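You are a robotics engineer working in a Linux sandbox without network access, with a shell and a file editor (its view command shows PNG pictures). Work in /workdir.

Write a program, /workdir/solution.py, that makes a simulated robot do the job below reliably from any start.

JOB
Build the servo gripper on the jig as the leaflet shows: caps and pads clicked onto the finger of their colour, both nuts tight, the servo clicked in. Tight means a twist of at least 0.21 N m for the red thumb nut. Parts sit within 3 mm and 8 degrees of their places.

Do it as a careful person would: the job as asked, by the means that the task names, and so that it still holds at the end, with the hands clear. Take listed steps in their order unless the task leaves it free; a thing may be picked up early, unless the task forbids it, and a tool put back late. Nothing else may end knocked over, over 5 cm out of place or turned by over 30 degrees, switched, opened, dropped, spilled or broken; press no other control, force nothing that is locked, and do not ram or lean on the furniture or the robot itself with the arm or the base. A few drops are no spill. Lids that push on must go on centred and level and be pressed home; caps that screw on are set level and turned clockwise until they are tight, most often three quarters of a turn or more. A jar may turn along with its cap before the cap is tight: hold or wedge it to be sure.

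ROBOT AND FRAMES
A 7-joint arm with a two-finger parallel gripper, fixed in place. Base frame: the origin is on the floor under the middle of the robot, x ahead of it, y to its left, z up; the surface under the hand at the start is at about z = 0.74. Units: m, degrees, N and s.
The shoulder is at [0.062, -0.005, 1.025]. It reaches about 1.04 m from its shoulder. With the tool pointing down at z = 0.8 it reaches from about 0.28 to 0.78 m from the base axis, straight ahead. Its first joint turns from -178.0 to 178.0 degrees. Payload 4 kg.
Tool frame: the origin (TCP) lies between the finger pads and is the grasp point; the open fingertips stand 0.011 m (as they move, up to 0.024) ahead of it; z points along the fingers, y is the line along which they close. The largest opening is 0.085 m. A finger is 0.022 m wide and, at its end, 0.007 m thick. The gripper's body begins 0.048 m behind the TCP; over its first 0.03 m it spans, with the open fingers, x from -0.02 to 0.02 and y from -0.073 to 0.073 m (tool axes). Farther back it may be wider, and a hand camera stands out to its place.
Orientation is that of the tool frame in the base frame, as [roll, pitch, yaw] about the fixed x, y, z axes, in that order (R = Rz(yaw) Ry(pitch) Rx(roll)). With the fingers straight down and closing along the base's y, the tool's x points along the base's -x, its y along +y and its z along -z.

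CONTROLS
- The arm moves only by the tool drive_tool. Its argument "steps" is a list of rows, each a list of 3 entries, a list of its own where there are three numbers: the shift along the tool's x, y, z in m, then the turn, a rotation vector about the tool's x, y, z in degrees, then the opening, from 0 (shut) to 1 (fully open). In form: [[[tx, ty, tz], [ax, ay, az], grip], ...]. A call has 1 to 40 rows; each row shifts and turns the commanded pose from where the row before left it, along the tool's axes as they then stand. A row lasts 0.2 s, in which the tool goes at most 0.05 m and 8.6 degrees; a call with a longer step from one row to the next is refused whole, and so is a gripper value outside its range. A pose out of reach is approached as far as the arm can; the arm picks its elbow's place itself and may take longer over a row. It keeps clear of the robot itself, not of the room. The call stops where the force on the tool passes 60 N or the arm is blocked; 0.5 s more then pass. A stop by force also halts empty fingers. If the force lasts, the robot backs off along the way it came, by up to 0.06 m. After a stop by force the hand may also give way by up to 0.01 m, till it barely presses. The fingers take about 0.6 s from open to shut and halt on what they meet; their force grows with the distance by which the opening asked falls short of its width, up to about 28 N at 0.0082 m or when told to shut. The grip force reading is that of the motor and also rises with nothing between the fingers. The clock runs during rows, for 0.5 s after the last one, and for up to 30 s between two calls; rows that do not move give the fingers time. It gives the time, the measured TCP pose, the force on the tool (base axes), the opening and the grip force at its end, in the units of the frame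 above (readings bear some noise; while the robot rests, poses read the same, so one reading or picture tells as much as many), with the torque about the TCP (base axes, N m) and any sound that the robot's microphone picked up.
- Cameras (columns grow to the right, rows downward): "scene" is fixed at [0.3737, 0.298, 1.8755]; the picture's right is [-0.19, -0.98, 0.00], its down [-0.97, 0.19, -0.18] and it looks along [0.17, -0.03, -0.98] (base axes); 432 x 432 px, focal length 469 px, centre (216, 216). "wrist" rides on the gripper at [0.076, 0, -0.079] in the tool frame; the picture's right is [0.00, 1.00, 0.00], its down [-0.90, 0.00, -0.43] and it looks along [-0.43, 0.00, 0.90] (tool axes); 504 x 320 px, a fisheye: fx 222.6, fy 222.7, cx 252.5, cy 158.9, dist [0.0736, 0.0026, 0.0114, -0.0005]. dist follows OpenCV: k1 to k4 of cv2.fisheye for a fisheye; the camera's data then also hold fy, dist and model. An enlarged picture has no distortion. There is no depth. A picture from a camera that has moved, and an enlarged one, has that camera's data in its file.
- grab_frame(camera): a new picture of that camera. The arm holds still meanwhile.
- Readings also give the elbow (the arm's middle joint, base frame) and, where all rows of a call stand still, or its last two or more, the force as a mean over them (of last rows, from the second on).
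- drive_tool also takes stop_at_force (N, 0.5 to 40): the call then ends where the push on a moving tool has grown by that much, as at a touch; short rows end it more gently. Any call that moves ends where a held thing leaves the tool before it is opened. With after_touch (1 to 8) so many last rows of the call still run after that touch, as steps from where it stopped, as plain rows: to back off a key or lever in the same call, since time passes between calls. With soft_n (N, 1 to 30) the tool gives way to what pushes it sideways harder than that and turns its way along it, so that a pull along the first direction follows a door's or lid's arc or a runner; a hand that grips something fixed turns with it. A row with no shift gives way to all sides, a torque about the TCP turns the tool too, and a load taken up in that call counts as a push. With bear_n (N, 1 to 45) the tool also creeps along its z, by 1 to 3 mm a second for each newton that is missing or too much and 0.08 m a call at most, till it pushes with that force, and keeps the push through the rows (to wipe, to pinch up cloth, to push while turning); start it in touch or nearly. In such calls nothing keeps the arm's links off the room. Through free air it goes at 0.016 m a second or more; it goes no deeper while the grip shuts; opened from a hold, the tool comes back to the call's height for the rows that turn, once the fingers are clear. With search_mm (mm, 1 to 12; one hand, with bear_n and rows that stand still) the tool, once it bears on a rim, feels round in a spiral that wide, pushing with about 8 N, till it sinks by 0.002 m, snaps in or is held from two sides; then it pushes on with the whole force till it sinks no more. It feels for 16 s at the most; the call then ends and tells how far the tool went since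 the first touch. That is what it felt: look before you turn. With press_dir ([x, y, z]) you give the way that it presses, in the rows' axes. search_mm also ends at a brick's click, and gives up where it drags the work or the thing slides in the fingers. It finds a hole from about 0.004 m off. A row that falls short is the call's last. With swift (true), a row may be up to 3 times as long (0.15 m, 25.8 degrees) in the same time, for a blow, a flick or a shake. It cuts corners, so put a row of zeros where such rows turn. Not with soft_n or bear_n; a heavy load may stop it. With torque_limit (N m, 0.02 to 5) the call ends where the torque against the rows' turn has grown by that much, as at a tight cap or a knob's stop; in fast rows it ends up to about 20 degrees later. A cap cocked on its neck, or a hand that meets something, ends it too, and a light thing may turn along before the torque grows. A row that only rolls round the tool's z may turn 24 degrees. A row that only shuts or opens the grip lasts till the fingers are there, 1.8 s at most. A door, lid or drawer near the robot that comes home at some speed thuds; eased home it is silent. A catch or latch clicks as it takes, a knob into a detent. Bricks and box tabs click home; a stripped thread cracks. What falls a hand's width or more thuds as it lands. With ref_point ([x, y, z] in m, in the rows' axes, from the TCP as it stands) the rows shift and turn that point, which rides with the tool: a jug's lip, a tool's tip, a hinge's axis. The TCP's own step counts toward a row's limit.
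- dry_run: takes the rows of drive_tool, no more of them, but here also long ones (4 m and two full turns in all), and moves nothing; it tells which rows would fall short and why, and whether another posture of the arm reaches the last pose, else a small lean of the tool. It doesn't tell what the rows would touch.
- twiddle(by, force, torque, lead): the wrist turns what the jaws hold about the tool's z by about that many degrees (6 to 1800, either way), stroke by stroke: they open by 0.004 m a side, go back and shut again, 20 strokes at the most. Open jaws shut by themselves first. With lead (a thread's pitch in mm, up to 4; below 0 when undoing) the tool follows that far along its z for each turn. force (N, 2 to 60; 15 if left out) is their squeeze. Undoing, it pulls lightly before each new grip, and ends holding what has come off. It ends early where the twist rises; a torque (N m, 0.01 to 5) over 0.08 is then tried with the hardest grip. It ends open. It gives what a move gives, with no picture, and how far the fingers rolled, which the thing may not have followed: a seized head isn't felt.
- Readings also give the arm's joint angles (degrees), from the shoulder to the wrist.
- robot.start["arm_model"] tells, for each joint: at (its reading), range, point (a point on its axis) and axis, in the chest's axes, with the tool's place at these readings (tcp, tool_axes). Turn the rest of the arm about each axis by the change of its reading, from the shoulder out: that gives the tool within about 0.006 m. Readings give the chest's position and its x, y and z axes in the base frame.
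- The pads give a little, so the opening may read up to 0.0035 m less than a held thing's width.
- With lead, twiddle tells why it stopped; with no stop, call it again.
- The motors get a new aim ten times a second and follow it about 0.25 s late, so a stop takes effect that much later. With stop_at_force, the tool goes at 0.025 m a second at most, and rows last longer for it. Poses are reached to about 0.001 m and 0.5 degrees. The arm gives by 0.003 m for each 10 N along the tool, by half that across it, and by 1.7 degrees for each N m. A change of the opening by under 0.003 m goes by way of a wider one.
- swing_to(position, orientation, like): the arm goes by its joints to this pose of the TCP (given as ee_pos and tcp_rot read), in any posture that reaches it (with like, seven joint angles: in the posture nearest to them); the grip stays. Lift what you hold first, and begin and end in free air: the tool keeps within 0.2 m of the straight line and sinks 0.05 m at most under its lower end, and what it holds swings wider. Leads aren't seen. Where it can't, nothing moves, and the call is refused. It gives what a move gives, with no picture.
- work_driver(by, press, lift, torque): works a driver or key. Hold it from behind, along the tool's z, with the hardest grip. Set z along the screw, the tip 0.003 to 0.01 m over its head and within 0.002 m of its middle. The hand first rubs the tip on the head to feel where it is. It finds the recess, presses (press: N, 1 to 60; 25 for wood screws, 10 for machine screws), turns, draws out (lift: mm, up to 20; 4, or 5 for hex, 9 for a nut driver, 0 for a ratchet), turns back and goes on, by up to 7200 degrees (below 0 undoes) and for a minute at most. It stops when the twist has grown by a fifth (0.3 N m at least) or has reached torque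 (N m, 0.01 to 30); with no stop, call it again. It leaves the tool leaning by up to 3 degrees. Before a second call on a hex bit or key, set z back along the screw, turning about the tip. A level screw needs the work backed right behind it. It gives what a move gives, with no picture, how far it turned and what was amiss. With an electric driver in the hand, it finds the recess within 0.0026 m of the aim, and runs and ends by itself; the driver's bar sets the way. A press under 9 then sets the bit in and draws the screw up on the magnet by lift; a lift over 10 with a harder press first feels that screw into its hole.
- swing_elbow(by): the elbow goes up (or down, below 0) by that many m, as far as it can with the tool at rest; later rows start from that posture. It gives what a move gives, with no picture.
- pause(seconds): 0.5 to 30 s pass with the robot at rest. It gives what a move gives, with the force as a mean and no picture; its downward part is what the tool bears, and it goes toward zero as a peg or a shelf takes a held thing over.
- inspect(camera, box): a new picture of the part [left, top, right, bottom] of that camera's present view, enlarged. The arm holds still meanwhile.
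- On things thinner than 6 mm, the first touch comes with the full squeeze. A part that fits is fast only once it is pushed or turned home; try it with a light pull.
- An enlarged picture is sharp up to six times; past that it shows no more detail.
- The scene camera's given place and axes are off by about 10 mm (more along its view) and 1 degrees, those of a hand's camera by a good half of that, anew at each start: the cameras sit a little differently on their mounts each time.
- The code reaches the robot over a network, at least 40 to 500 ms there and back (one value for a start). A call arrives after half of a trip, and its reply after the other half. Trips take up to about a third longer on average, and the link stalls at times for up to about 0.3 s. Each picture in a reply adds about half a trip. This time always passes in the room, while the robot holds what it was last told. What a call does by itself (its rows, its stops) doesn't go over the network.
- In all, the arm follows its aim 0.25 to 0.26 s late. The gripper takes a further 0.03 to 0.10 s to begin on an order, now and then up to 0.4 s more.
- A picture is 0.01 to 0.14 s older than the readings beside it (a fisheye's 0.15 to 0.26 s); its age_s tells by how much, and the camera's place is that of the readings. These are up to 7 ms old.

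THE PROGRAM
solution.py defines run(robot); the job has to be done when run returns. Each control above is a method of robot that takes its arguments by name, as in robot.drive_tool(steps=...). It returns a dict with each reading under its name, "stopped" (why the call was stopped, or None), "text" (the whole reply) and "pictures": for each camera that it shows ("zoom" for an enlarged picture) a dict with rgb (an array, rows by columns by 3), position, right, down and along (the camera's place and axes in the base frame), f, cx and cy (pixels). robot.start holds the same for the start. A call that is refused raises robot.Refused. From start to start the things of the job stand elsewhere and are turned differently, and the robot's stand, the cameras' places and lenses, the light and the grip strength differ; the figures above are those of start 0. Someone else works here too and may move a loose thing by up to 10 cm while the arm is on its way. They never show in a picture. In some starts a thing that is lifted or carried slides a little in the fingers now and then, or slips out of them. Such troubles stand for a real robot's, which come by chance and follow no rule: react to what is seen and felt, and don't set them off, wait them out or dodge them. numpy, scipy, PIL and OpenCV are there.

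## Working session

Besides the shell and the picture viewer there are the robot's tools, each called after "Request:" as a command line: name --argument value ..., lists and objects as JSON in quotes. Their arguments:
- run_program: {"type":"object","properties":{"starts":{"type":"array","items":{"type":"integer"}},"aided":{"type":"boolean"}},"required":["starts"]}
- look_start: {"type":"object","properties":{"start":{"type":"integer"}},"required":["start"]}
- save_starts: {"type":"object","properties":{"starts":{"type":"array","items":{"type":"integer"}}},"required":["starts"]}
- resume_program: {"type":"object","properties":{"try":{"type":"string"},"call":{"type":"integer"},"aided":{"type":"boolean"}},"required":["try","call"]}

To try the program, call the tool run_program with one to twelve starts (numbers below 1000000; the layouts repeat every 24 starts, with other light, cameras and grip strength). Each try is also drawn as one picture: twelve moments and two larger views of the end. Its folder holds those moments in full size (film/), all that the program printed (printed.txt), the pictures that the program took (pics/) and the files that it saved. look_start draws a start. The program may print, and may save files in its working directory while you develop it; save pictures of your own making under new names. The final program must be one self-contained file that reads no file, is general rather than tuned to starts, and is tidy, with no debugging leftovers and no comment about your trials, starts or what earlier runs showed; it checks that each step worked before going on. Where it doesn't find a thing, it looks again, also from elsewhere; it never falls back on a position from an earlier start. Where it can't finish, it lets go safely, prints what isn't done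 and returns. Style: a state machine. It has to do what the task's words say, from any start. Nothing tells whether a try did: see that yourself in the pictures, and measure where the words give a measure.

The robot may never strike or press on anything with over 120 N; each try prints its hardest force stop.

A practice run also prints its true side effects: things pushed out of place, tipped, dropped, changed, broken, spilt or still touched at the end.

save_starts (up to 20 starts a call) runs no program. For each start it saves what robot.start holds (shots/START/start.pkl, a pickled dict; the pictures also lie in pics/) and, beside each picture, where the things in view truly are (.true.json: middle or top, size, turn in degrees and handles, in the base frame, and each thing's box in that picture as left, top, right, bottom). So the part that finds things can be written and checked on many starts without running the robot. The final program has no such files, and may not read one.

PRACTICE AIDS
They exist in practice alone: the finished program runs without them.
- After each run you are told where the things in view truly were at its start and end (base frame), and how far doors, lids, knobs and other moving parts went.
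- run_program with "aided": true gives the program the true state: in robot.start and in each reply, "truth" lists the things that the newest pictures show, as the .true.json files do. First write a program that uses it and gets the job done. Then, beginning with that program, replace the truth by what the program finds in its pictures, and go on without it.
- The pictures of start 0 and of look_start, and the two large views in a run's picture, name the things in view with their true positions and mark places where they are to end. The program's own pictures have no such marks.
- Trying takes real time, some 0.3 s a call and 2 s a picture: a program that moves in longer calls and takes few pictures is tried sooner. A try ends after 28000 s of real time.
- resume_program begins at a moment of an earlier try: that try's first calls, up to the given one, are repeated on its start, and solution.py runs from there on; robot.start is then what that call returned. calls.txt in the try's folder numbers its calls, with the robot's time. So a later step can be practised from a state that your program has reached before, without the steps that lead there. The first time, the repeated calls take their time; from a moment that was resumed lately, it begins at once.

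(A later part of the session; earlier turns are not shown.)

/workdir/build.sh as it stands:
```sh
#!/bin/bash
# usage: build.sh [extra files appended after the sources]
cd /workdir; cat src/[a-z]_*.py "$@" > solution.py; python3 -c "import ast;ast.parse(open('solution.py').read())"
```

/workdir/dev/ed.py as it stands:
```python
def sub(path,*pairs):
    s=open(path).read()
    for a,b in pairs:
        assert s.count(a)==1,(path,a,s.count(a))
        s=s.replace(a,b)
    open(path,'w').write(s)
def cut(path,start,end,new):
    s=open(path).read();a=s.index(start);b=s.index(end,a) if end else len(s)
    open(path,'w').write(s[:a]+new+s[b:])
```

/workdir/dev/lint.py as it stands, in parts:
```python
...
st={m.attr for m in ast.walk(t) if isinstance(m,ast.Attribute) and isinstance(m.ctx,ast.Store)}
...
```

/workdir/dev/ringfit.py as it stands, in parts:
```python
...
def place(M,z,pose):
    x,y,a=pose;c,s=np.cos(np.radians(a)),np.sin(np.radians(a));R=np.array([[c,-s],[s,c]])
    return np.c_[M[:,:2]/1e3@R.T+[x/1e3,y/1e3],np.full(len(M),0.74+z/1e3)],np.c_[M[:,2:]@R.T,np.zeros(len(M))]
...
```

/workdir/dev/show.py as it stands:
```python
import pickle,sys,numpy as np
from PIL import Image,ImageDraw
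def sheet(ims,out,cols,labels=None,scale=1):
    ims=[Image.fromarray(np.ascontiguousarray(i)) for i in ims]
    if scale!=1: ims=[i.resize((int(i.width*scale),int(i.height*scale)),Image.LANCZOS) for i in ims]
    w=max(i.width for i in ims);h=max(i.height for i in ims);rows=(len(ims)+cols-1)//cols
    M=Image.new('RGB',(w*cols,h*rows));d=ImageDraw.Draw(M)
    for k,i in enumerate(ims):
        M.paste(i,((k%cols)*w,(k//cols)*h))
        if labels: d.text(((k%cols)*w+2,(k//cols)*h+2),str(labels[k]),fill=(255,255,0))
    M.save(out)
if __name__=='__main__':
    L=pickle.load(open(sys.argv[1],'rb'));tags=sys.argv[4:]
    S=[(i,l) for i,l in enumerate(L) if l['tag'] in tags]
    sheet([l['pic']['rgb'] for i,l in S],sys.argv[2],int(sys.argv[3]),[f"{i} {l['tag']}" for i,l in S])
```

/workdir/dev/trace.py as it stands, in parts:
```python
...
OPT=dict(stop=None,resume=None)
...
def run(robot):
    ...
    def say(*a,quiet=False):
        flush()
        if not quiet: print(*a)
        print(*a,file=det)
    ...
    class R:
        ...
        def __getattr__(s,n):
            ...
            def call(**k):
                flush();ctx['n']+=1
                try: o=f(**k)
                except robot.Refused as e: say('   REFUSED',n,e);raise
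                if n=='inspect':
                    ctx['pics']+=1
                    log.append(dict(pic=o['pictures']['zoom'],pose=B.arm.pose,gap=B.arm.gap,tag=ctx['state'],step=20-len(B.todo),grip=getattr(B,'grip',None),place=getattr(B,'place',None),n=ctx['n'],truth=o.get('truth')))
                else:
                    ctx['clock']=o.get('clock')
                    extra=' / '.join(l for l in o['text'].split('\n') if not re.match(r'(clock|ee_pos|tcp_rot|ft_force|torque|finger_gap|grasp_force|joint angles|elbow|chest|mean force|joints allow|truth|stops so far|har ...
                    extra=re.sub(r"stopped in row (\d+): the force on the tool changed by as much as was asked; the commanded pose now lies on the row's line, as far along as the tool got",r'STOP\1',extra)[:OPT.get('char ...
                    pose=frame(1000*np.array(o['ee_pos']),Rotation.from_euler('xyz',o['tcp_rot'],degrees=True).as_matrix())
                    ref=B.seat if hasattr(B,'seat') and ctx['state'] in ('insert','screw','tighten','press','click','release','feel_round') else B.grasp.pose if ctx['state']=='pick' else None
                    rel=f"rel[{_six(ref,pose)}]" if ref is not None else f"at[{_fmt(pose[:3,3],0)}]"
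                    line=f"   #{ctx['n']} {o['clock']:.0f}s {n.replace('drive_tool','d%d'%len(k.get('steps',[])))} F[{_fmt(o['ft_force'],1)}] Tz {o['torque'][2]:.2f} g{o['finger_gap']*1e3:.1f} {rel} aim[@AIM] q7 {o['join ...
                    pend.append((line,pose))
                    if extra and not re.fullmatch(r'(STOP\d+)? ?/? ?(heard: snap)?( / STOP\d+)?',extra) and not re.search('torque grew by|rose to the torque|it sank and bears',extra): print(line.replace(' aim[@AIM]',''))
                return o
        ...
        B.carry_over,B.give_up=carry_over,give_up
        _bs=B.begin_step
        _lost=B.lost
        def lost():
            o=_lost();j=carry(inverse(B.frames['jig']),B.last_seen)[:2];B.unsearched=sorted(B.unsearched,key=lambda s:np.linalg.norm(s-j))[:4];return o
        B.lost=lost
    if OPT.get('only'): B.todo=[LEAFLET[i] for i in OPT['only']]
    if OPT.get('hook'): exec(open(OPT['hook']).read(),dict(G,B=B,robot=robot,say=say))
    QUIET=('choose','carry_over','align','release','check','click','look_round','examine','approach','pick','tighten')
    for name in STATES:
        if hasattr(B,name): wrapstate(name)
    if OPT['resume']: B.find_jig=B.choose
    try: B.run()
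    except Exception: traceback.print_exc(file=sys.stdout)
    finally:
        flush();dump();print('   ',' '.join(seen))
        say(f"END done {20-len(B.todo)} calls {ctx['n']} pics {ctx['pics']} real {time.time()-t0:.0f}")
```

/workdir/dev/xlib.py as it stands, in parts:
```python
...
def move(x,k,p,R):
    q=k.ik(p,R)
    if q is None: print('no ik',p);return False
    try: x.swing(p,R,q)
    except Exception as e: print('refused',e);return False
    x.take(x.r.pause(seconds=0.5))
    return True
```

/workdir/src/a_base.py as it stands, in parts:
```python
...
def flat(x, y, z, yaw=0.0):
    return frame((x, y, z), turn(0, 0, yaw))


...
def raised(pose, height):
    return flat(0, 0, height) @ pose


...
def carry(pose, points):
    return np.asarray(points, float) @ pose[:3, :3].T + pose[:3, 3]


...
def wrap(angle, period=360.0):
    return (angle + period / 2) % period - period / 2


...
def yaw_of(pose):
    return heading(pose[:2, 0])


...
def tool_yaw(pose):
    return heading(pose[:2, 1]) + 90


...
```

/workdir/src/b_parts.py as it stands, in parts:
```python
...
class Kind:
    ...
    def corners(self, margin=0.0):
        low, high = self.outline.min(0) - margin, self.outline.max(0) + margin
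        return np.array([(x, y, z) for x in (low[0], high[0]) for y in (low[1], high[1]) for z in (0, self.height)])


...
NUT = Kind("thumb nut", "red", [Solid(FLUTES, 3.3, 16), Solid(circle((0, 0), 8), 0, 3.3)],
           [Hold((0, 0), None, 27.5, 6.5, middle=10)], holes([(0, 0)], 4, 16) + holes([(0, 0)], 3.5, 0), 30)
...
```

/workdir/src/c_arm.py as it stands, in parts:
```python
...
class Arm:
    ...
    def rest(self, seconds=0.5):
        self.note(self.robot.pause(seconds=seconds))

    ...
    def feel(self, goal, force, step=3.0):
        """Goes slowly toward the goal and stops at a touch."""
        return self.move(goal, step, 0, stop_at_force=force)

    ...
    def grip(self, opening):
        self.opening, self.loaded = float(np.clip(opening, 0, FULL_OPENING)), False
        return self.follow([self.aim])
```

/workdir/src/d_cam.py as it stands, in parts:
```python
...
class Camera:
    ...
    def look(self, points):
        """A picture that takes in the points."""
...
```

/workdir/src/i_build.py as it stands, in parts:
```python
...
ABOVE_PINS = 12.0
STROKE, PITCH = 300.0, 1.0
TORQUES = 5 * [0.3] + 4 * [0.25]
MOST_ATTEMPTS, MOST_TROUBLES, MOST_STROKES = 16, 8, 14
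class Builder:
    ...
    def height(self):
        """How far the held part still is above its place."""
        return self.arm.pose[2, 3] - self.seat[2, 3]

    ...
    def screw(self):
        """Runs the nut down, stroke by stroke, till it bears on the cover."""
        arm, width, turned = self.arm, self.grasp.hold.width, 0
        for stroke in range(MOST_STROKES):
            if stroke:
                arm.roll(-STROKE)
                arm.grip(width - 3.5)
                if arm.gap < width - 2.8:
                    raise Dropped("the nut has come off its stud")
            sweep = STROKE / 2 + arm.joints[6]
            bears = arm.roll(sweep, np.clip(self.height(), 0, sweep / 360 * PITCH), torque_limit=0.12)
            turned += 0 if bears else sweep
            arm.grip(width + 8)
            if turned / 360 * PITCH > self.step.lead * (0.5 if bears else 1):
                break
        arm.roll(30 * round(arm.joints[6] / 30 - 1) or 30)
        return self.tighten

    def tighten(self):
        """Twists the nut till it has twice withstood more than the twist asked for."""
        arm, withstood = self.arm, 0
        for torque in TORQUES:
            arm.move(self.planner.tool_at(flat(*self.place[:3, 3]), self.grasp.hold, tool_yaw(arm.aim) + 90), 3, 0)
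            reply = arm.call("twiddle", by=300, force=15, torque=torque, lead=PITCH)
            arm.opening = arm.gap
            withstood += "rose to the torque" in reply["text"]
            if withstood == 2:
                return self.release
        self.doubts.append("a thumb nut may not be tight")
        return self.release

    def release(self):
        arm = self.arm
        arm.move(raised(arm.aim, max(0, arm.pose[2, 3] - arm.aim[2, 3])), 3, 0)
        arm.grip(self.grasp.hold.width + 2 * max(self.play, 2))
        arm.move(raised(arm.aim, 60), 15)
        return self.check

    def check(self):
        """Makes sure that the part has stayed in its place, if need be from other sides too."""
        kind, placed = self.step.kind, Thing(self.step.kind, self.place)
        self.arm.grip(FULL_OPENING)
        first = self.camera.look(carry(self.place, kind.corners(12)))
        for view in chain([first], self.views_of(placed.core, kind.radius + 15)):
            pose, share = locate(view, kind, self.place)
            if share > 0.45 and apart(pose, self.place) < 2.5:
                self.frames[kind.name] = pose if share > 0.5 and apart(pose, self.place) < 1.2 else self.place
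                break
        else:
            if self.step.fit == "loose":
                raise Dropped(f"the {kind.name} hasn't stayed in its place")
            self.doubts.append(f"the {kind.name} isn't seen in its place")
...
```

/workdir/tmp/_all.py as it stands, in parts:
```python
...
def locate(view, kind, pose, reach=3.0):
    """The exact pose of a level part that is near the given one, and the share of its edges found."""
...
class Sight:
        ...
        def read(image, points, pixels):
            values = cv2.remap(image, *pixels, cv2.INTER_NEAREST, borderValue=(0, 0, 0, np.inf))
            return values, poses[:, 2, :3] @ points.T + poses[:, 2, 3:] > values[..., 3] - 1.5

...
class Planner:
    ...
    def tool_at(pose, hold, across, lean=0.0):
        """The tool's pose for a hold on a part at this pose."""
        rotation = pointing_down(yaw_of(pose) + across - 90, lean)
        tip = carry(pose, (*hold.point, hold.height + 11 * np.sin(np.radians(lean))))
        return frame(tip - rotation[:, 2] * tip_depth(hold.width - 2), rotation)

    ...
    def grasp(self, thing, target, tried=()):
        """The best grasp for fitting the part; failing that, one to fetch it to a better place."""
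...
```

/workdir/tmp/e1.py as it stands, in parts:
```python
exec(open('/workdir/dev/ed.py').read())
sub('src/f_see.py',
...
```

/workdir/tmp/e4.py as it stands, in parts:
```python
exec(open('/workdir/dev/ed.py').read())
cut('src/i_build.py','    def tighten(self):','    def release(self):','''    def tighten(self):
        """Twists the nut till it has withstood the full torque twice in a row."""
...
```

```bash
cd /workdir && for s in 50 55 76 74 73 57; do awk '/^  tighten/{f=1} /^  release/{f=0} f' runs/027_start$s/detail.txt | grep -o "F\[[^]]*\]" | tr -d 'F[]' | awk '{m=sqrt($1*$1+$2*$2+$3*$3); if(m>x){x=m;l=$0}} END{print x,l}'; done
python3 - <<'EOF'
exec(open('dev/ed.py').read())
p='src/i_build.py'
cut(p,'''        arm.roll(30 * round(arm.joints[6] / 30 - 1) or 30)
        return self.tighten''','''    def release(self):''','''        return self.tighten

    def round_nut(self, sink=0.0):
        """The tool's pose that has the fingers evenly round the nut, turned as they are now."""
        stud = flat(*self.place[:3, 3])
        return raised(self.planner.tool_at(stud, self.grasp.hold, tool_yaw(self.arm.aim) + 90), -sink)

    def tighten(self):
        """Wrings the nut, gripped hard over its whole height, till it resists or the fingers slip round it."""
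        arm = self.arm
        for _ in range(3):
            arm.roll(arm.twist - WRING / 2)
            arm.move(self.round_nut(), 3, 0)
            arm.feel(self.round_nut(5), 6)
            arm.grip(0)
            arm.roll(WRING, torque_limit=MOST_TORQUE)
            arm.grip(self.grasp.hold.width + 7.5)
            arm.move(self.round_nut(), 3, 0)
        arm.roll(arm.twist - 30)
        return self.prove

    def prove(self):
        """Twists the nut till it has twice withstood more than the twist asked for."""
        arm, withstood = self.arm, 0
        for torque in PROOF_TORQUES:
            arm.move(self.round_nut(), 3, 0)
            reply = arm.call("twiddle", by=300, force=15, torque=torque, lead=PITCH)
            arm.opening = arm.gap
            withstood += "rose to the torque" in reply["text"]
            if withstood == 2:
                return self.release
        self.doubts.append("a thumb nut may not be tight")
        return self.release

''')
sub(p,('''STROKE, PITCH = 300.0, 1.0
TORQUES = 5 * [0.3] + 4 * [0.25]''','''STROKE, WRING, PITCH = 300.0, 230.0, 1.0
MOST_TORQUE, PROOF_TORQUES = 0.45, 5 * [0.3] + 4 * [0.25]'''))
sub('dev/trace.py',("('insert','screw','tighten',","('insert','screw','tighten','prove',"),("'pick','tighten')","'pick','tighten','prove')"))
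EOF
cat > dev/nut4.py <<'EOF'
arm=B.arm;st={};o=[]
def ang():
    arm.rest();v=B.camera.look(carry(B.place,NUT.corners(5)));p0=st.get('p',B.place)
    p,s=locate(v,NUT,p0,1.8)
    st['a']=st['a']-(wrap(yaw_of(p)-yaw_of(p0)+12,30)-12) if 'p' in st else 0
    st['p']=flat(*B.place[:3,3],yaw_of(p));return '%.0f'%st['a']
_t,_p,_roll,_call=B.tighten,B.prove,arm.roll,arm.call
def roll(a,*r,**k):
    t=arm.twist;s=_roll(a,*r,**k)
    if k.get('torque_limit',0)>0.2: o.append('r%.0f%s>%s'%(t-arm.twist,'S' if s else '',ang()))
    return s
def call(c,**k):
    r=_call(c,**k)
    if c=='twiddle': o.append('tw%s>%s'%('R' if 'rose to the torque' in r['text'] else '',ang()))
    return r
def tighten():
    st.clear();o.clear();ang();return _t()
def prove():
    n=_p();arm.move(B.round_nut(),3,0);arm.feel(B.round_nut(5),6);arm.grip(0);o.append('F%.0f static'%robot.pause(seconds=0.5)['grasp_force'])
    for i in range(15):
        _roll(2);o.append('%.0f'%(100*np.mean([robot.pause(seconds=0.5)['torque'][2] for _ in range(2)])))
    arm.grip(35);arm.move(B.round_nut(),3,0);say('    ',*o,'>',ang(),arm.heard);return n
B.tighten,B.prove,arm.roll,arm.call=tighten,prove,roll,call
EOF
cat > dev/opt.py <<'EOF'
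STATES='find_jig calibrate survey search look_round examine rescue unwind choose approach pick park carry_over align insert click screw tighten prove release check finish lost recover give_up'.split()
OPT.update(chars=0,only=[0,14,15,16,17,18],hook='/workdir/dev/nut4.py')
EOF
./build.sh && python3 dev/lint.py; ./build.sh dev/trace.py
```

```text
3.49428 3.4 -0.4 -0.7
4.34741 -0.5 -2.9 3.2
3.90128 3.6 1.5 0.1
4.05216 -1.5 -2.9 2.4
3.92556 -0.9 -3.8 -0.4
5.91354 -4.8 -3.2 1.3
unused def __post_init__
attrs never read set()
```

Request:
run_program --starts '[50,55,76,74,72]'

```text
start 50: the program ran to its end; ended at 726 s after 428 calls; force stops 0; side effects: none; picture: runs/028_start50/film.png
truly, at the start (base frame, m): black palm plate middle [0.372, 0.352, 0.759], turned -38.0 degrees; orange finger middle [0.585, 0.048, 0.754], turned -63.0 degrees; orange gear arm middle [0.711, 0.191, 0.745], turned -45.0 degrees; white link middle [0.94, 0.107, 0.745], turned 11.0 degrees; green finger middle [0.2, 0.503, 0.754], turned 163.0 degrees; green gear arm middle [0.482, 0.469, 0.745], turned -78.0 degrees; white link middle [0.457, 0.661, 0.745], turned -8.0 degrees; brass pinion middle [0.738, 0.08, 0.749], turned 136.0 degrees; blue cover plate middle [0.328, 0.468, 0.747], turned -42.0 degrees; metal spacer middle [0.78, -0.005, 0.746], turned 141.0 degrees; orange retaining cap middle [0.719, 0.029, 0.747], turned -90.0 degrees; orange retaining cap middle [0.818, 0.019, 0.747], turned -92.0 degrees; orange fingertip pad middle [0.792, 0.144, 0.75], turned -153.0 degrees; green retaining cap middle [0.641, -0.015, 0.747], turned 39.0 degrees; green retaining cap middle [0.623, -0.092, 0.747], turned -62.0 degrees; green fingertip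 pad middle [0.764, -0.05, 0.75], turned -130.0 degrees
truly, at the end (base frame, m): black palm plate middle [0.506, 0.251, 0.767], turned -45.0 degrees; orange finger middle [0.585, 0.048, 0.754], turned -63.0 degrees; orange gear arm middle [0.711, 0.191, 0.745], turned -45.0 degrees; white link middle [0.94, 0.107, 0.745], turned 11.0 degrees; green finger middle [0.2, 0.503, 0.754], turned 163.0 degrees; green gear arm middle [0.482, 0.469, 0.745], turned -78.0 degrees; white link middle [0.457, 0.661, 0.745], turned -8.0 degrees; brass pinion middle [0.738, 0.08, 0.749], turned 136.0 degrees; blue cover plate middle [0.505, 0.251, 0.777], turned -45.0 degrees; orange retaining cap middle [0.719, 0.029, 0.747], turned -90.0 degrees; orange retaining cap middle [0.818, 0.019, 0.747], turned -92.0 degrees; orange fingertip pad middle [0.792, 0.144, 0.75], turned -153.0 degrees; green retaining cap middle [0.641, -0.015, 0.747], turned 39.0 degrees; green retaining cap middle [0.623, -0.092, 0.747], turned -62.0 degrees; green fingertip pad middle [0.764, -0.05, 0.75], turned -130.0 degrees; red thumb nut middle [0.562, 0.307, 0.786], turned 53.0 degrees
    find_jig calibrate survey
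    14 palm @37: insert
    15 spacer @56: insert
    16 spacer @75: park insert
    17 cover @112: insert
     r230>24 r230>26 r230>45 twR>45 twR>46 F22 static 20 26 20 19 16 22 17 15 15 6 4 11 16 18 20 > 47 
    18 thumb nut @131: insert screw
     r230>2 r230>8 r230>13 twR>12 twR>12 F22 static 18 22 25 18 9 16 13 12 13 10 10 17 20 16 17 > 15 
    19 thumb nut @242: park insert screw
The gripper is built.
    20 end @365: finish
END done 20 calls 366 pics 47 real 756

start 55: the program ran to its end; ended at 736 s after 407 calls; force stops 0; side effects: none; picture: runs/028_start55/film.png
truly, at the start (base frame, m): black palm plate middle [0.206, 0.45, 0.759], turned -45.0 degrees; orange finger middle [0.44, 0.24, 0.754], turned -54.0 degrees; orange gear arm middle [0.559, 0.358, 0.745], turned -122.0 degrees; white link middle [0.613, 0.03, 0.745], turned -97.0 degrees; green finger middle [0.008, 0.589, 0.754], turned -118.0 degrees; green gear arm middle [0.269, 0.624, 0.745], turned 59.0 degrees; white link middle [0.282, 0.768, 0.745], turned 144.0 degrees; brass pinion middle [0.551, 0.06, 0.749], turned -59.0 degrees; blue cover plate middle [0.145, 0.522, 0.747], turned -47.0 degrees; metal spacer middle [0.553, 0.187, 0.746], turned 113.0 degrees; metal spacer middle [0.467, 0.123, 0.746], turned -40.0 degrees; orange retaining cap middle [0.236, 0.331, 0.747], turned 40.0 degrees; orange retaining cap middle [0.537, 0.122, 0.747], turned 132.0 degrees; orange fingertip pad middle [0.788, 0.328, 0.75], turned 65.0 degrees; green retaining cap middle [0.606, 0.135, 0.747], turned 124.0 degrees; green retaining cap middle [0.493, 0.16, 0.747], turned 73.0 degrees
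truly, at the end (base frame, m): black palm plate middle [0.364, 0.393, 0.767], turned -45.0 degrees; orange finger middle [0.44, 0.24, 0.754], turned -54.0 degrees; orange gear arm middle [0.559, 0.358, 0.745], turned -122.0 degrees; white link middle [0.613, 0.03, 0.745], turned -97.0 degrees; green finger middle [0.008, 0.589, 0.754], turned -118.0 degrees; green gear arm middle [0.269, 0.624, 0.745], turned 59.0 degrees; white link middle [0.282, 0.768, 0.745], turned 144.0 degrees; brass pinion middle [0.551, 0.06, 0.749], turned -59.0 degrees; blue cover plate middle [0.364, 0.393, 0.777], turned -45.0 degrees; orange retaining cap middle [0.236, 0.331, 0.747], turned 40.0 degrees; orange retaining cap middle [0.537, 0.122, 0.747], turned 132.0 degrees; orange fingertip pad middle [0.788, 0.328, 0.75], turned 65.0 degrees; green retaining cap middle [0.606, 0.135, 0.747], turned 124.0 degrees; green retaining cap middle [0.493, 0.16, 0.747], turned 73.0 degrees; green fingertip pad middle [0.599, 0.307, 0.75], turned 148.0 degrees; red thumb nut middle [0.421, 0.449, 0.786], turned 69.0 degrees
    find_jig calibrate survey
    14 palm @37: insert
    15 spacer @57: insert
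    16 spacer @80: insert
    17 cover @103: insert
     r230>13 r230>31 r230>57 twR>58 twR>58 F22 static 18 13 9 5 16 18 18 24 38 30 27 18 10 13 10 > 62 
    18 thumb nut @124: insert screw
     r230>26 r230>34 r230>36 twR>35 twR>35 F22 static 24 19 15 17 13 16 16 9 12 9 10 2 4 12 17 > 38 
    19 thumb nut @235: insert screw
The gripper is built.
    20 end @344: finish
END done 20 calls 345 pics 45 real 815

start 76: the program ran to its end; ended at 1417 s after 465 calls; force stops 0; side effects: none; picture: runs/028_start76/film.png
truly, at the start (base frame, m): black palm plate middle [0.322, 0.455, 0.759], turned -45.0 degrees; orange finger middle [0.501, 0.19, 0.754], turned -44.0 degrees; orange gear arm middle [0.745, 0.251, 0.745], turned -141.0 degrees; white link middle [0.686, 0.077, 0.745], turned -163.0 degrees; green finger middle [0.148, 0.565, 0.754], turned -28.0 degrees; green gear arm middle [0.405, 0.589, 0.745], turned 152.0 degrees; white link middle [0.351, 0.745, 0.745], turned -95.0 degrees; brass pinion middle [0.63, 0.152, 0.749], turned 139.0 degrees; blue cover plate middle [0.249, 0.501, 0.747], turned -42.0 degrees; metal spacer middle [0.598, 0.247, 0.746], turned -53.0 degrees; metal spacer middle [0.697, 0.316, 0.746], turned 42.0 degrees; orange retaining cap middle [0.606, 0.047, 0.747], turned -69.0 degrees; orange fingertip pad middle [0.653, 0.348, 0.75], turned 146.0 degrees; green retaining cap middle [0.7, 0.158, 0.747], turned -144.0 degrees; green fingertip pad middle [0.784, 0.146, 0.75], turned 115.0 degrees; red thumb nut middle [0.665, 0.221, 0.748], turned -136.0 degrees
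truly, at the end (base frame, m): black palm plate middle [0.47, 0.357, 0.767], turned -45.0 degrees; orange finger middle [0.501, 0.19, 0.754], turned -44.0 degrees; orange gear arm middle [0.745, 0.251, 0.745], turned -141.0 degrees; white link middle [0.686, 0.077, 0.745], turned -163.0 degrees; green finger middle [0.148, 0.565, 0.754], turned -28.0 degrees; green gear arm middle [0.405, 0.589, 0.745], turned 152.0 degrees; white link middle [0.351, 0.745, 0.745], turned -95.0 degrees; brass pinion middle [0.63, 0.152, 0.749], turned 139.0 degrees; blue cover plate middle [0.469, 0.357, 0.777], turned -45.0 degrees; orange retaining cap middle [0.606, 0.047, 0.747], turned -69.0 degrees; orange retaining cap middle [0.727, 0.012, 0.747], turned -36.0 degrees; orange fingertip pad middle [0.653, 0.348, 0.75], turned 146.0 degrees; green retaining cap middle [0.7, 0.158, 0.747], turned -144.0 degrees; green retaining cap middle [0.662, -0.049, 0.747], turned 68.0 degrees; green fingertip pad middle [0.784, 0.146, 0.75], turned 115.0 degrees; red thumb nut middle [0.413, 0.301, 0.786], turned -166.0 degrees
    find_jig calibrate survey
    14 palm @37: insert
    15 spacer @60: insert
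    16 spacer @80: insert
    17 cover @100: insert
     r230>-3 r230>24 r230>41 tw>42 tw>42 tw>42 tw>42 tw>42 tw>42 tw>42 tw>42 twR>42 F22 static 15 20 12 10 10 11 6 2 2 -5 9 12 16 24 18 > 42 
    18 thumb nut @120: insert screw
     r230>19 r230>21 r230>23 tw>23 tw>23 tw>23 tw>24 tw>24 twR>24 tw>24 tw>24 tw>24 F22 static 7 8 15 18 20 18 16 12 11 6 8 10 2 -2 -6 > 24 
    19 thumb nut @260: insert screw
All parts are on, but: a thumb nut may not be tight; a thumb nut may not be tight.
    20 end @402: finish
END done 20 calls 403 pics 60 real 1455

start 74: the program ran to its end; ended at 711 s after 439 calls; force stops 0; side effects: none; picture: runs/028_start74/film.png
truly, at the start (base frame, m): black palm plate middle [0.372, 0.352, 0.759], turned -38.0 degrees; orange finger middle [0.585, 0.048, 0.754], turned -63.0 degrees; orange gear arm middle [0.711, 0.191, 0.745], turned -45.0 degrees; white link middle [0.94, 0.107, 0.745], turned 11.0 degrees; green finger middle [0.2, 0.503, 0.754], turned 163.0 degrees; green gear arm middle [0.482, 0.469, 0.745], turned -78.0 degrees; white link middle [0.457, 0.661, 0.745], turned -8.0 degrees; brass pinion middle [0.738, 0.08, 0.749], turned 136.0 degrees; blue cover plate middle [0.328, 0.468, 0.747], turned -42.0 degrees; metal spacer middle [0.684, 0.124, 0.746], turned 19.0 degrees; metal spacer middle [0.78, -0.005, 0.746], turned 141.0 degrees; orange retaining cap middle [0.719, 0.029, 0.747], turned -90.0 degrees; orange retaining cap middle [0.818, 0.019, 0.747], turned -92.0 degrees; orange fingertip pad middle [0.792, 0.144, 0.75], turned -153.0 degrees; green retaining cap middle [0.641, -0.015, 0.747], turned 39.0 degrees; green retaining cap middle [0.623, -0.092, 0.747], turned -62.0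 degrees
truly, at the end (base frame, m): black palm plate middle [0.506, 0.251, 0.767], turned -45.0 degrees; orange finger middle [0.585, 0.048, 0.754], turned -63.0 degrees; orange gear arm middle [0.711, 0.191, 0.745], turned -45.0 degrees; white link middle [0.94, 0.107, 0.745], turned 11.0 degrees; green finger middle [0.2, 0.503, 0.754], turned 163.0 degrees; green gear arm middle [0.482, 0.469, 0.745], turned -78.0 degrees; white link middle [0.457, 0.661, 0.745], turned -8.0 degrees; brass pinion middle [0.738, 0.08, 0.749], turned 136.0 degrees; blue cover plate middle [0.506, 0.251, 0.777], turned -45.0 degrees; orange retaining cap middle [0.719, 0.029, 0.747], turned -90.0 degrees; orange retaining cap middle [0.818, 0.019, 0.747], turned -92.0 degrees; orange fingertip pad middle [0.792, 0.144, 0.75], turned -153.0 degrees; green retaining cap middle [0.641, -0.015, 0.747], turned 39.0 degrees; green retaining cap middle [0.623, -0.092, 0.747], turned -62.0 degrees; green fingertip pad middle [0.764, -0.05, 0.75], turned -130.0 degrees; red thumb nut middle [0.563, 0.307, 0.786], turned 10.0 degrees
    find_jig calibrate survey
    14 palm @37: insert
    15 spacer @61: insert
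    16 spacer @83: park insert
    17 cover @120: insert
     r220S>25 r41S>26 r230>51 twR>51 twR>51 F33 static 30 28 26 22 20 18 16 11 4 10 15 22 24 38 29 > 51 
    18 thumb nut @141: insert screw
     r58S>3 r230>13 r230>18 twR>17 twR>17 F33 static 32 30 22 22 23 18 18 16 6 6 12 15 20 23 34 > 18 
    19 thumb nut @252: park insert screw
The gripper is built.
    20 end @376: finish
END done 20 calls 377 pics 47 real 760

start 72: the program ran to its end; ended at 734 s after 407 calls; force stops 0; side effects: none; picture: runs/028_start72/film.png
truly, at the start (base frame, m): black palm plate middle [0.524, 0.331, 0.759], turned -77.0 degrees; orange finger middle [0.503, -0.003, 0.754], turned -93.0 degrees; orange gear arm middle [0.719, 0.017, 0.745], turned 7.0 degrees; white link middle [0.65, -0.093, 0.745], turned -99.0 degrees; green finger middle [0.612, 0.562, 0.754], turned -94.0 degrees; green gear arm middle [0.73, 0.421, 0.745], turned -143.0 degrees; white link middle [0.79, 0.548, 0.745], turned 115.0 degrees; brass pinion middle [0.535, -0.206, 0.749], turned -95.0 degrees; blue cover plate middle [0.565, 0.437, 0.747], turned -85.0 degrees; metal spacer middle [0.732, -0.114, 0.746], turned -107.0 degrees; metal spacer middle [0.61, -0.032, 0.746], turned -174.0 degrees; orange retaining cap middle [0.628, 0.017, 0.747], turned 168.0 degrees; orange retaining cap middle [0.451, -0.105, 0.747], turned 32.0 degrees; orange fingertip pad middle [0.464, 0.25, 0.75], turned -45.0 degrees; green retaining cap middle [0.427, -0.149, 0.747], turned 113.0 degrees; green retaining cap middle [0.829, -0.116, 0.747], turned 62.0 degrees
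truly, at the end (base frame, m): black palm plate middle [0.585, 0.17, 0.767], turned -90.0 degrees; orange finger middle [0.503, -0.003, 0.754], turned -93.0 degrees; orange gear arm middle [0.719, 0.017, 0.745], turned 7.0 degrees; white link middle [0.65, -0.093, 0.745], turned -99.0 degrees; green finger middle [0.612, 0.562, 0.754], turned -94.0 degrees; green gear arm middle [0.73, 0.421, 0.745], turned -143.0 degrees; white link middle [0.79, 0.548, 0.745], turned 115.0 degrees; brass pinion middle [0.535, -0.206, 0.749], turned -95.0 degrees; blue cover plate middle [0.585, 0.17, 0.777], turned -91.0 degrees; orange retaining cap middle [0.628, 0.017, 0.747], turned 168.0 degrees; orange retaining cap middle [0.451, -0.105, 0.747], turned 32.0 degrees; orange fingertip pad middle [0.464, 0.25, 0.75], turned -45.0 degrees; green retaining cap middle [0.427, -0.149, 0.747], turned 113.0 degrees; green retaining cap middle [0.829, -0.116, 0.747], turned 62.0 degrees; green fingertip pad middle [0.722, -0.201, 0.75], turned -100.0 degrees; red thumb nut middle [0.505, 0.17, 0.786], turned 165.0 degrees
    find_jig calibrate survey
    14 palm @37: insert
    15 spacer @60: insert
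    16 spacer @82: insert
    17 cover @102: insert
     r35S>2 r11S>2 r70S>4 twR>5 twR>5 F36 static 26 24 20 27 22 22 17 16 15 12 10 24 25 26 29 > 10 
    18 thumb nut @124: insert screw
     r42S>6 r14S>7 r15S>10 twR>10 twR>12 F36 static 28 22 24 20 26 16 23 15 15 16 16 18 7 6 13 > 17 
    19 thumb nut @234: insert screw
The gripper is built.
    20 end @344: finish
END done 20 calls 345 pics 45 real 754
```

```bash
cd /workdir && grep -n "^def \|^class " src/f_see.py && sed -n '/^def locate/,/^def held_pose/p' src/f_see.py; cat dev/lib.py | head -50
```

```text
9:class Thing:
42:def tints(view, blur):
48:class Palette:
79:def silhouette(kind, pose, eye, cell, size):
92:def match_shape(view, kind, mask, seen, spot, reach):
120:def blobs_like(view, masks, seen, kind):
142:def with_horn(view, masks, thing):
151:def find_things(view, masks, seen):
175:def model_edges(view, kind, pose, metal=False):
200:def edge_scores(view, kind, poses, blur, metal=False):
216:def fit_edges(view, kind, pose, spread, pivot=None, reaches=(1.0, 0.6)):
246:def best_of(view, kind, pivot, pose, steps, blur):
252:def locate(view, kind, pose, reach=3.0):
261:def settle(view, thing):
270:def held_pose(view, kind, grip):
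def locate(view, kind, pose, reach=3.0):
    """The exact pose of a level part that is near the given one, and the share of its edges found."""
    shifts = np.linspace(-reach, reach, 2 * int(reach / 0.6) + 1)
    swing = kind.period / 2 if kind.period < 90 else min(12, 50 * reach / kind.radius)
    yaws = np.linspace(-swing, swing, 2 * int(swing * kind.radius / 40) + 1)
    pose = best_of(view, kind, pose @ flat(*kind.middle), pose, lattice(shifts, shifts, 0, 0, 0, yaws), 0.4)
    return fit_edges(view, kind, pose, ON_TABLE)


def settle(view, thing):
    """Measures a part on the table; some may lie either way round."""
    kind, poses = thing.kind, [thing.pose]
    if kind.waist is not None:
        poses.append(thing.pose @ flat(*2 * np.array(kind.waist), 0, 180))
    fits = [locate(view, kind, pose) for pose in poses]
    return max(fits, key=lambda fit: edge_scores(view, kind, fit[0][None], 0.3, metal=True)[0])


def held_pose(view, kind, grip):
import glob,pickle,json,sys,types,time
sys.path.insert(0,'/workdir/dev')
src=''.join(open(f).read() for f in sorted(glob.glob('/workdir/src/[a-z]_*.py')))
open('/workdir/tmp/_all.py','w').write(src)
exec(compile(src,'/workdir/tmp/_all.py','exec'))
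from show import sheet
def mkview(l,L,error=None):
    cam=types.SimpleNamespace(mount=L['mount'],error=L['error'] if error is None else error,arm=types.SimpleNamespace(gap=l['gap']))
    return View(l['pic'],cam)
def load(path): return pickle.load(open(path,'rb'))
NAMES={'black palm plate':(PALM,(0,0)),'orange finger':(FINGERS['orange'],(-17,62)),'green finger':(FINGERS['green'],(17,62)),
 'orange gear arm':(GEAR_ARMS['orange'],(23.3,6.5)),'green gear arm':(GEAR_ARMS['green'],(-23,8)),'white link':(LINK,(0,0)),'brass pinion':(PINION,(0,0)),
 'blue cover plate':(COVER,(0,0)),'metal spacer':(SPACER,(0,0)),'orange retaining cap':(CAPS['orange'],(0,0)),'green retaining cap':(CAPS['green'],(0,0)),
 'orange fingertip pad':(PADS['orange'],(0,0)),'green fingertip pad':(PADS['green'],(0,0)),'red thumb nut':(NUT,(0,0)),'servo':(SERVO,(0,0))}
def truth(s):
    out={}
    for c in ('scene','wrist'):
        for t in json.load(open(f'/workdir/shots/{s}/pics/000_{c}.true.json'))['things']:
            if t['name'] in NAMES:
                k,o=NAMES[t['name']]
                out[(t['name'],tuple(t['centre']))]=(k,flat(t['centre'][0]*1e3,t['centre'][1]*1e3,740,t['yaw'])@flat(-o[0],-o[1],0))
            else: print('unknown',t['name'])
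    return list(out.values())
KN={k.name:k for k in KINDS}
def mkbench(S):
    pal=Palette.__new__(Palette);pal.__dict__.update(S['palette'])
    b=Bench.__new__(Bench);b.__dict__.update(S['bench']);b.palette=pal;b.plate=Thing(JIG,raised(b.jig,-JIG_HEIGHT))
    b.loose=[Thing(KN[n],p,s) for n,p,s in S['loose']];b.built=[Thing(KN[n],p,s) for n,p,s in S['built']]
    return b
def draw(v,k,pose,up=1):
    im=cv2.resize(v.rgb.astype(np.uint8),None,fx=up,fy=up,interpolation=cv2.INTER_CUBIC);c=k.creases;eye=carry(inverse(pose),v.eye)
    vis=np.maximum(((eye-c[:,:3])*c[:,6:9]).sum(1),((eye-c[:,:3])*c[:,9:]).sum(1))>0
    for p,z in zip((v.project(carry(pose,c[vis,:3]))+0.5)*up-0.5,c[vis,2]): cv2.circle(im,tuple(np.rint(p).astype(int).tolist()),1,(0,255,255) if z<3.5 else (255,255,0),-1)
    return im
def tile(ims,path,cols,S=300):
    out=[]
    for im in ims:
        im,txt=im if isinstance(im,tuple) else (im,'')
        s=S/max(im.shape[:2]);im=cv2.resize(np.ascontiguousarray(im),None,fx=s,fy=s,interpolation=cv2.INTER_AREA)
        c=np.zeros((S,S,3),np.uint8);c[:im.shape[0],:im.shape[1]]=im[:S,:S];cv2.putText(c,txt,(3,13),0,0.42,(255,255,255),1);out.append(c)
    while len(out)%cols: out.append(out[0]*0)
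    cv2.imwrite(path,np.vstack([np.hstack(out[k:k+cols]) for k in range(0,len(out),cols)])[...,::-1])
def crop(v,k,pose,half=20,S=240,ov=False):
    c=carry(pose,k.skin[:,:3].mean(0));p=v.project(c);r=half*v.scale(c)
    M=np.array([[S/2/r,0,S/2-p[0]*S/2/r],[0,S/2/r,S/2-p[1]*S/2/r]])
    im=cv2.warpAffine(v.rgb.astype(np.uint8),M,(S,S),flags=cv2.INTER_CUBIC)
    if ov:
        cr=k.creases;eye=carry(inverse(pose),v.eye)
        vis=np.maximum(((eye-cr[:,:3])*cr[:,6:9]).sum(1),((eye-cr[:,:3])*cr[:,9:]).sum(1))>0
        for q,z in zip(v.project(carry(pose,cr[vis,:3]))@M[:,:2].T+M[:,2],cr[vis,2]): cv2.circle(im,tuple(np.rint(q).astype(int).tolist()),1,(0,255,255) if z<3.5 else (255,255,0),-1)
```

```bash
cd /workdir && grep -rho "stopped[^/]*torque[^/]*" runs/02[0-3]*/detail.txt runs/00*/printed.txt 2>/dev/null | sed 's/[0-9]\+/N/g' | sort | uniq -c | sort -rn | head -5
python3 - <<'EOF'
exec(open('dev/ed.py').read())
p='src/i_build.py'
cut(p,'''    def round_nut(self''','''    def release(self):''','''    def nut_yaw(self):
        self.arm.rest()
        return yaw_of(locate(self.camera.look(carry(self.place, NUT.corners(5))), NUT, self.place, 1.8)[0])

    def wring(self, angle, torque):
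        """Twists the nut, gripped hard over its whole height. Returns whether it withstood the torque."""
        arm, hold = self.arm, self.grasp.hold
        arm.roll(NUT.period * round((arm.twist - angle / 2) / NUT.period))
        around = self.planner.tool_at(flat(*self.place[:3, 3]), hold, tool_yaw(arm.aim) + 90)
        arm.move(around, 3, 0)
        arm.feel(raised(around, -5), 6)
        arm.grip(0)
        stopped = arm.roll(angle, torque_limit=torque)
        arm.grip(hold.width + 7.5)
        arm.move(raised(arm.aim, 5), 3, 0)
        return "torque" in (stopped or "")

    def tighten(self):
        """Wrings the nut till it resists a hard twist or, if the fingers slip, is seen to have gone far enough."""
        turned, withstood, yaw = 0, 0, self.nut_yaw()
        for angle in [0.6 * NUT.period] + MOST_WRINGS * [WRING]:
            withstood += self.wring(angle, MOST_TORQUE)
            before, yaw = yaw, self.nut_yaw()
            turned += max(0, wrap(before - yaw - 9, NUT.period) + 9)
            if turned > TIGHT_TURN or withstood == 3:
                break
        return self.prove

    def prove(self):
        """Makes sure that the nut twice withstands more than the twist asked for."""
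        withstood = 0
        for torque in PROOF_TORQUES:
            withstood += self.wring(WRING, torque)
            if withstood == 2:
                return self.release
        self.doubts.append("a thumb nut may not be tight")
        return self.release

''')
sub(p,('''STROKE, WRING, PITCH = 300.0, 230.0, 1.0
MOST_TORQUE, PROOF_TORQUES = 0.45, 5 * [0.3] + 4 * [0.25]
MOST_ATTEMPTS, MOST_TROUBLES, MOST_STROKES = 16, 8, 14''','''PITCH, STROKE, WRING, TIGHT_TURN = 1.0, 300.0, 180.0, 40.0
MOST_TORQUE, PROOF_TORQUES = 0.45, 3 * [0.3] + 5 * [0.25]
MOST_ATTEMPTS, MOST_TROUBLES, MOST_STROKES, MOST_WRINGS = 16, 8, 14, 9'''))
EOF
cat > dev/nut4.py <<'EOF'
arm=B.arm;st={};o=[]
_y,_w,_p,_roll=B.nut_yaw,B.wring,B.prove,arm.roll
def ny():
    y=_y()
    if 'y' in st: o.append('>%+.0f'%(wrap(st['y']-y-9,30)+9))
    st['y']=y;return y
def roll(a,*r,**k):
    t=arm.twist;s=_roll(a,*r,**k)
    if k.get('torque_limit',0)>0.2: o.append('%.2f:r%.0f%s'%(k['torque_limit'],t-arm.twist,'S' if s and 'torque' in s else s or ''))
    return s
def prove():
    n=_p();ny();arm.feel(raised(arm.aim,-5),6);arm.grip(0);o.append('F%.0f static'%robot.pause(seconds=0.5)['grasp_force']);T=[]
    for i in range(15):
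        _roll(2);T.append(round(100*np.mean([robot.pause(seconds=0.5)['torque'][2] for _ in range(2)])))
    o.append(sorted(T)[-3:]);arm.grip(35);arm.move(raised(arm.aim,5),3,0);ny();say('    ',*o,arm.heard);st.clear();o.clear();return n
B.nut_yaw,B.prove,arm.roll=ny,prove,roll
EOF
./build.sh && python3 dev/lint.py; ./build.sh dev/trace.py
```

```text
     55 stopped: the twist at the wrist rose to the torque asked for
     16 stopped in row N: the torque grew by the amount asked; the commanded pose is now the measured one
     13 stopped in row N: the torque grew by the amount asked; the 
      3 stopped in row N: the torque grew by the amount asked; the c
      1 stopped': None, 'text': 'clock: N.N\nee_pos: [N.N, -N.N, N.N]\ntcp_rot: [N.N, N.N, -N.N]\nft_force: [-N.N, -N.N, -N.N]\ntorque: [N.N, N.N, N.N]\nfinger_gap: N.N\ngrasp_force: N.N\njoint angles: [N.N, N.N, N.N, N.N, -N.N, N.N, -N.N]\nelbow: [N.N, N.N, N.N]\nchest position: [-N.N, -N.N, N.N]\nchest axes: [[N.N, -N.N, N.N], [N.N, N.N, N.N], [N.N, N.N, N.N]]', 'clock': N.N, 'ee_pos': [N.N, -N.N, N.N], 'tcp_rot': [N.N, N.N, -N.N], 'ft_force': [-N.N, -N.N, -N.N], 'torque': [N.N, N.N, N.N], 'finger_gap': N.N, 'grasp_force': N.N, 'joint angles': [N.N, N.N, N.N, N.N, -N.N, N.N, -N.N], 'elbow': [N.N, N.N, N.N], 'chest position': [-N.N, -N.N, N.N], 'chest axes': [[N.N, -N.N, N.N], [N.N, N.N, N.N], [N.N, N.N, N.N]], 'truth': [{'name': 'black palm plate', 'centre': [N.N, N.N, N.N], 'size': [N.N, N.N, N.N], 'yaw': -N.N, 'tilt': N, 'foot_top_z': [N.N, N.N]}, {'name': 'orange finger', 'centre': [N.N, -N.N, N.N], 'size': [N.N, N.N, N.N], 'yaw': -N.N, 'tilt': N, 'foot_top_z': [N.N, N.N]}, {'name': 'orange gear arm', 'centre': [N.N, N.N, N.N], 'size': [N.N, N.N, N.N], 'yaw': N.N, 'tilt': N, 'foot_top_z': [N.N, N.N]}, {'name':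 'white link', 'centre': [N.N, -N.N, N.N], 'size': [N.N, N.N, N.N], 'yaw': -N.N, 'tilt': N, 'foot_top_z': [N.N, N.N]}, {'name': 'green finger', 'centre': [N.N, N.N, N.N], 'size': [N.N, N.N, N.N], 'yaw': -N.N, 'tilt': N, 'foot_top_z': [N.N, N.N]}, {'name': 'green gear arm', 'centre': [N.N, N.N, N.N], 'size': [N.N, N.N, N.N], 'yaw': -N.N, 'tilt': N, 'foot_top_z': [N.N, N.N]}, {'name': 'white link', 'centre': [N.N, N.N, N.N], 'size': [N.N, N.N, N.N], 'yaw': N.N, 'tilt': N, 'foot_top_z': [N.N, N.N]}, {'name': 'brass pinion', 'centre': [N.N, -N.N, N.N], 'size': [N.N, N.N, N.N], 'yaw': -N.N, 'tilt': N, 'foot_top_z': [N.N, N.N]}, {'name': 'blue cover plate', 'centre': [N.N, N.N, N.N], 'size': [N.N, N.N, N.N], 'yaw': -N.N, 'tilt': N, 'foot_top_z': [N.N, N.N]}, {'name': 'metal spacer', 'centre': [N.N, -N.N, N.N], 'size': [N.N, N.N, N.N], 'yaw': -N.N, 'tilt': N, 'foot_top_z': [N.N, N.N]}, {'name': 'metal spacer', 'centre': [N.N, -N.N, N.N], 'size': [N.N, N.N, N.N], 'yaw': -N.N, 'tilt': N, 'foot_top_z': [N.N, N.N]}, {'name': 'orange retaining cap', 'centre': [N.N, N.N, N.N], 'size': [N.N, N.N, N.N], 'yaw': N.N, 'tilt': N, 'foot_top_z': [N.N, N.N]}, {'name': 'orange retaining cap', 'centre': [N.N, -N.N, N.N], 'size': [N.N, N.N, N.N], 'yaw': N.N, 'tilt': N, 'foot_top_z': [N.N, N.N]}, {'name': 'orange fingertip pad', 'centre': [N.N, N.N, N.N], 'size': [N.N, N.N, N.N], 'yaw': -N.N, 'tilt': N, 'foot_top_z': [N.N, N.N]}, {'name': 'green retaining cap', 'centre': [N.N, -N.N, N.N], 'size': [N.N, N.N, N.N], 'yaw': N.N, 'tilt': N, 'foot_top_z': [N.N, N.N]}, {'name': 'green retaining cap', 'centre': [N.N, -N.N, N.N], 'size': [N.N, N.N, N.N], 'yaw': N.N, 'tilt': N, 'foot_top_z': [N.N, N.N]}], 'arm_model': {'at': [N.N, N.N, N.N, N.N, -N.N, N.N, -N.N], 'range': [[-N.N, N.N], [-N.N, N.N], [-N.N,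 N.N], [N.N, N.N], [-N.N, N.N], [-N.N, N.N], [-N.N, N.N]], 'point': [[N.N, N.N, -N.N], [N.N, -N.N, N.N], [N.N, N.N, N.N], [N.N, N.N, N.N], [N.N, -N.N, N.N], [N.N, -N.N, N.N], [N.N, -N.N, N.N]], 'axis': [[N.N, N.N, N.N], [-N.N, N.N, N.N], [-N.N, -N.N, -N.N], [N.N, N.N, -N.N], [-N.N, N.N, N.N], [N.N, N.N, N.N], [-N.N, N.N, N.N]], 'slides': [False, False, False, False, False, False, False], 'tcp': [N.N, -N.N, -N.N], 'tool_axes': [[-N.N, N.N, -N.N], [N.N, N.N, N.N], [N.N, N.N, -N.N]]}}
unused def __post_init__
attrs never read set()
```

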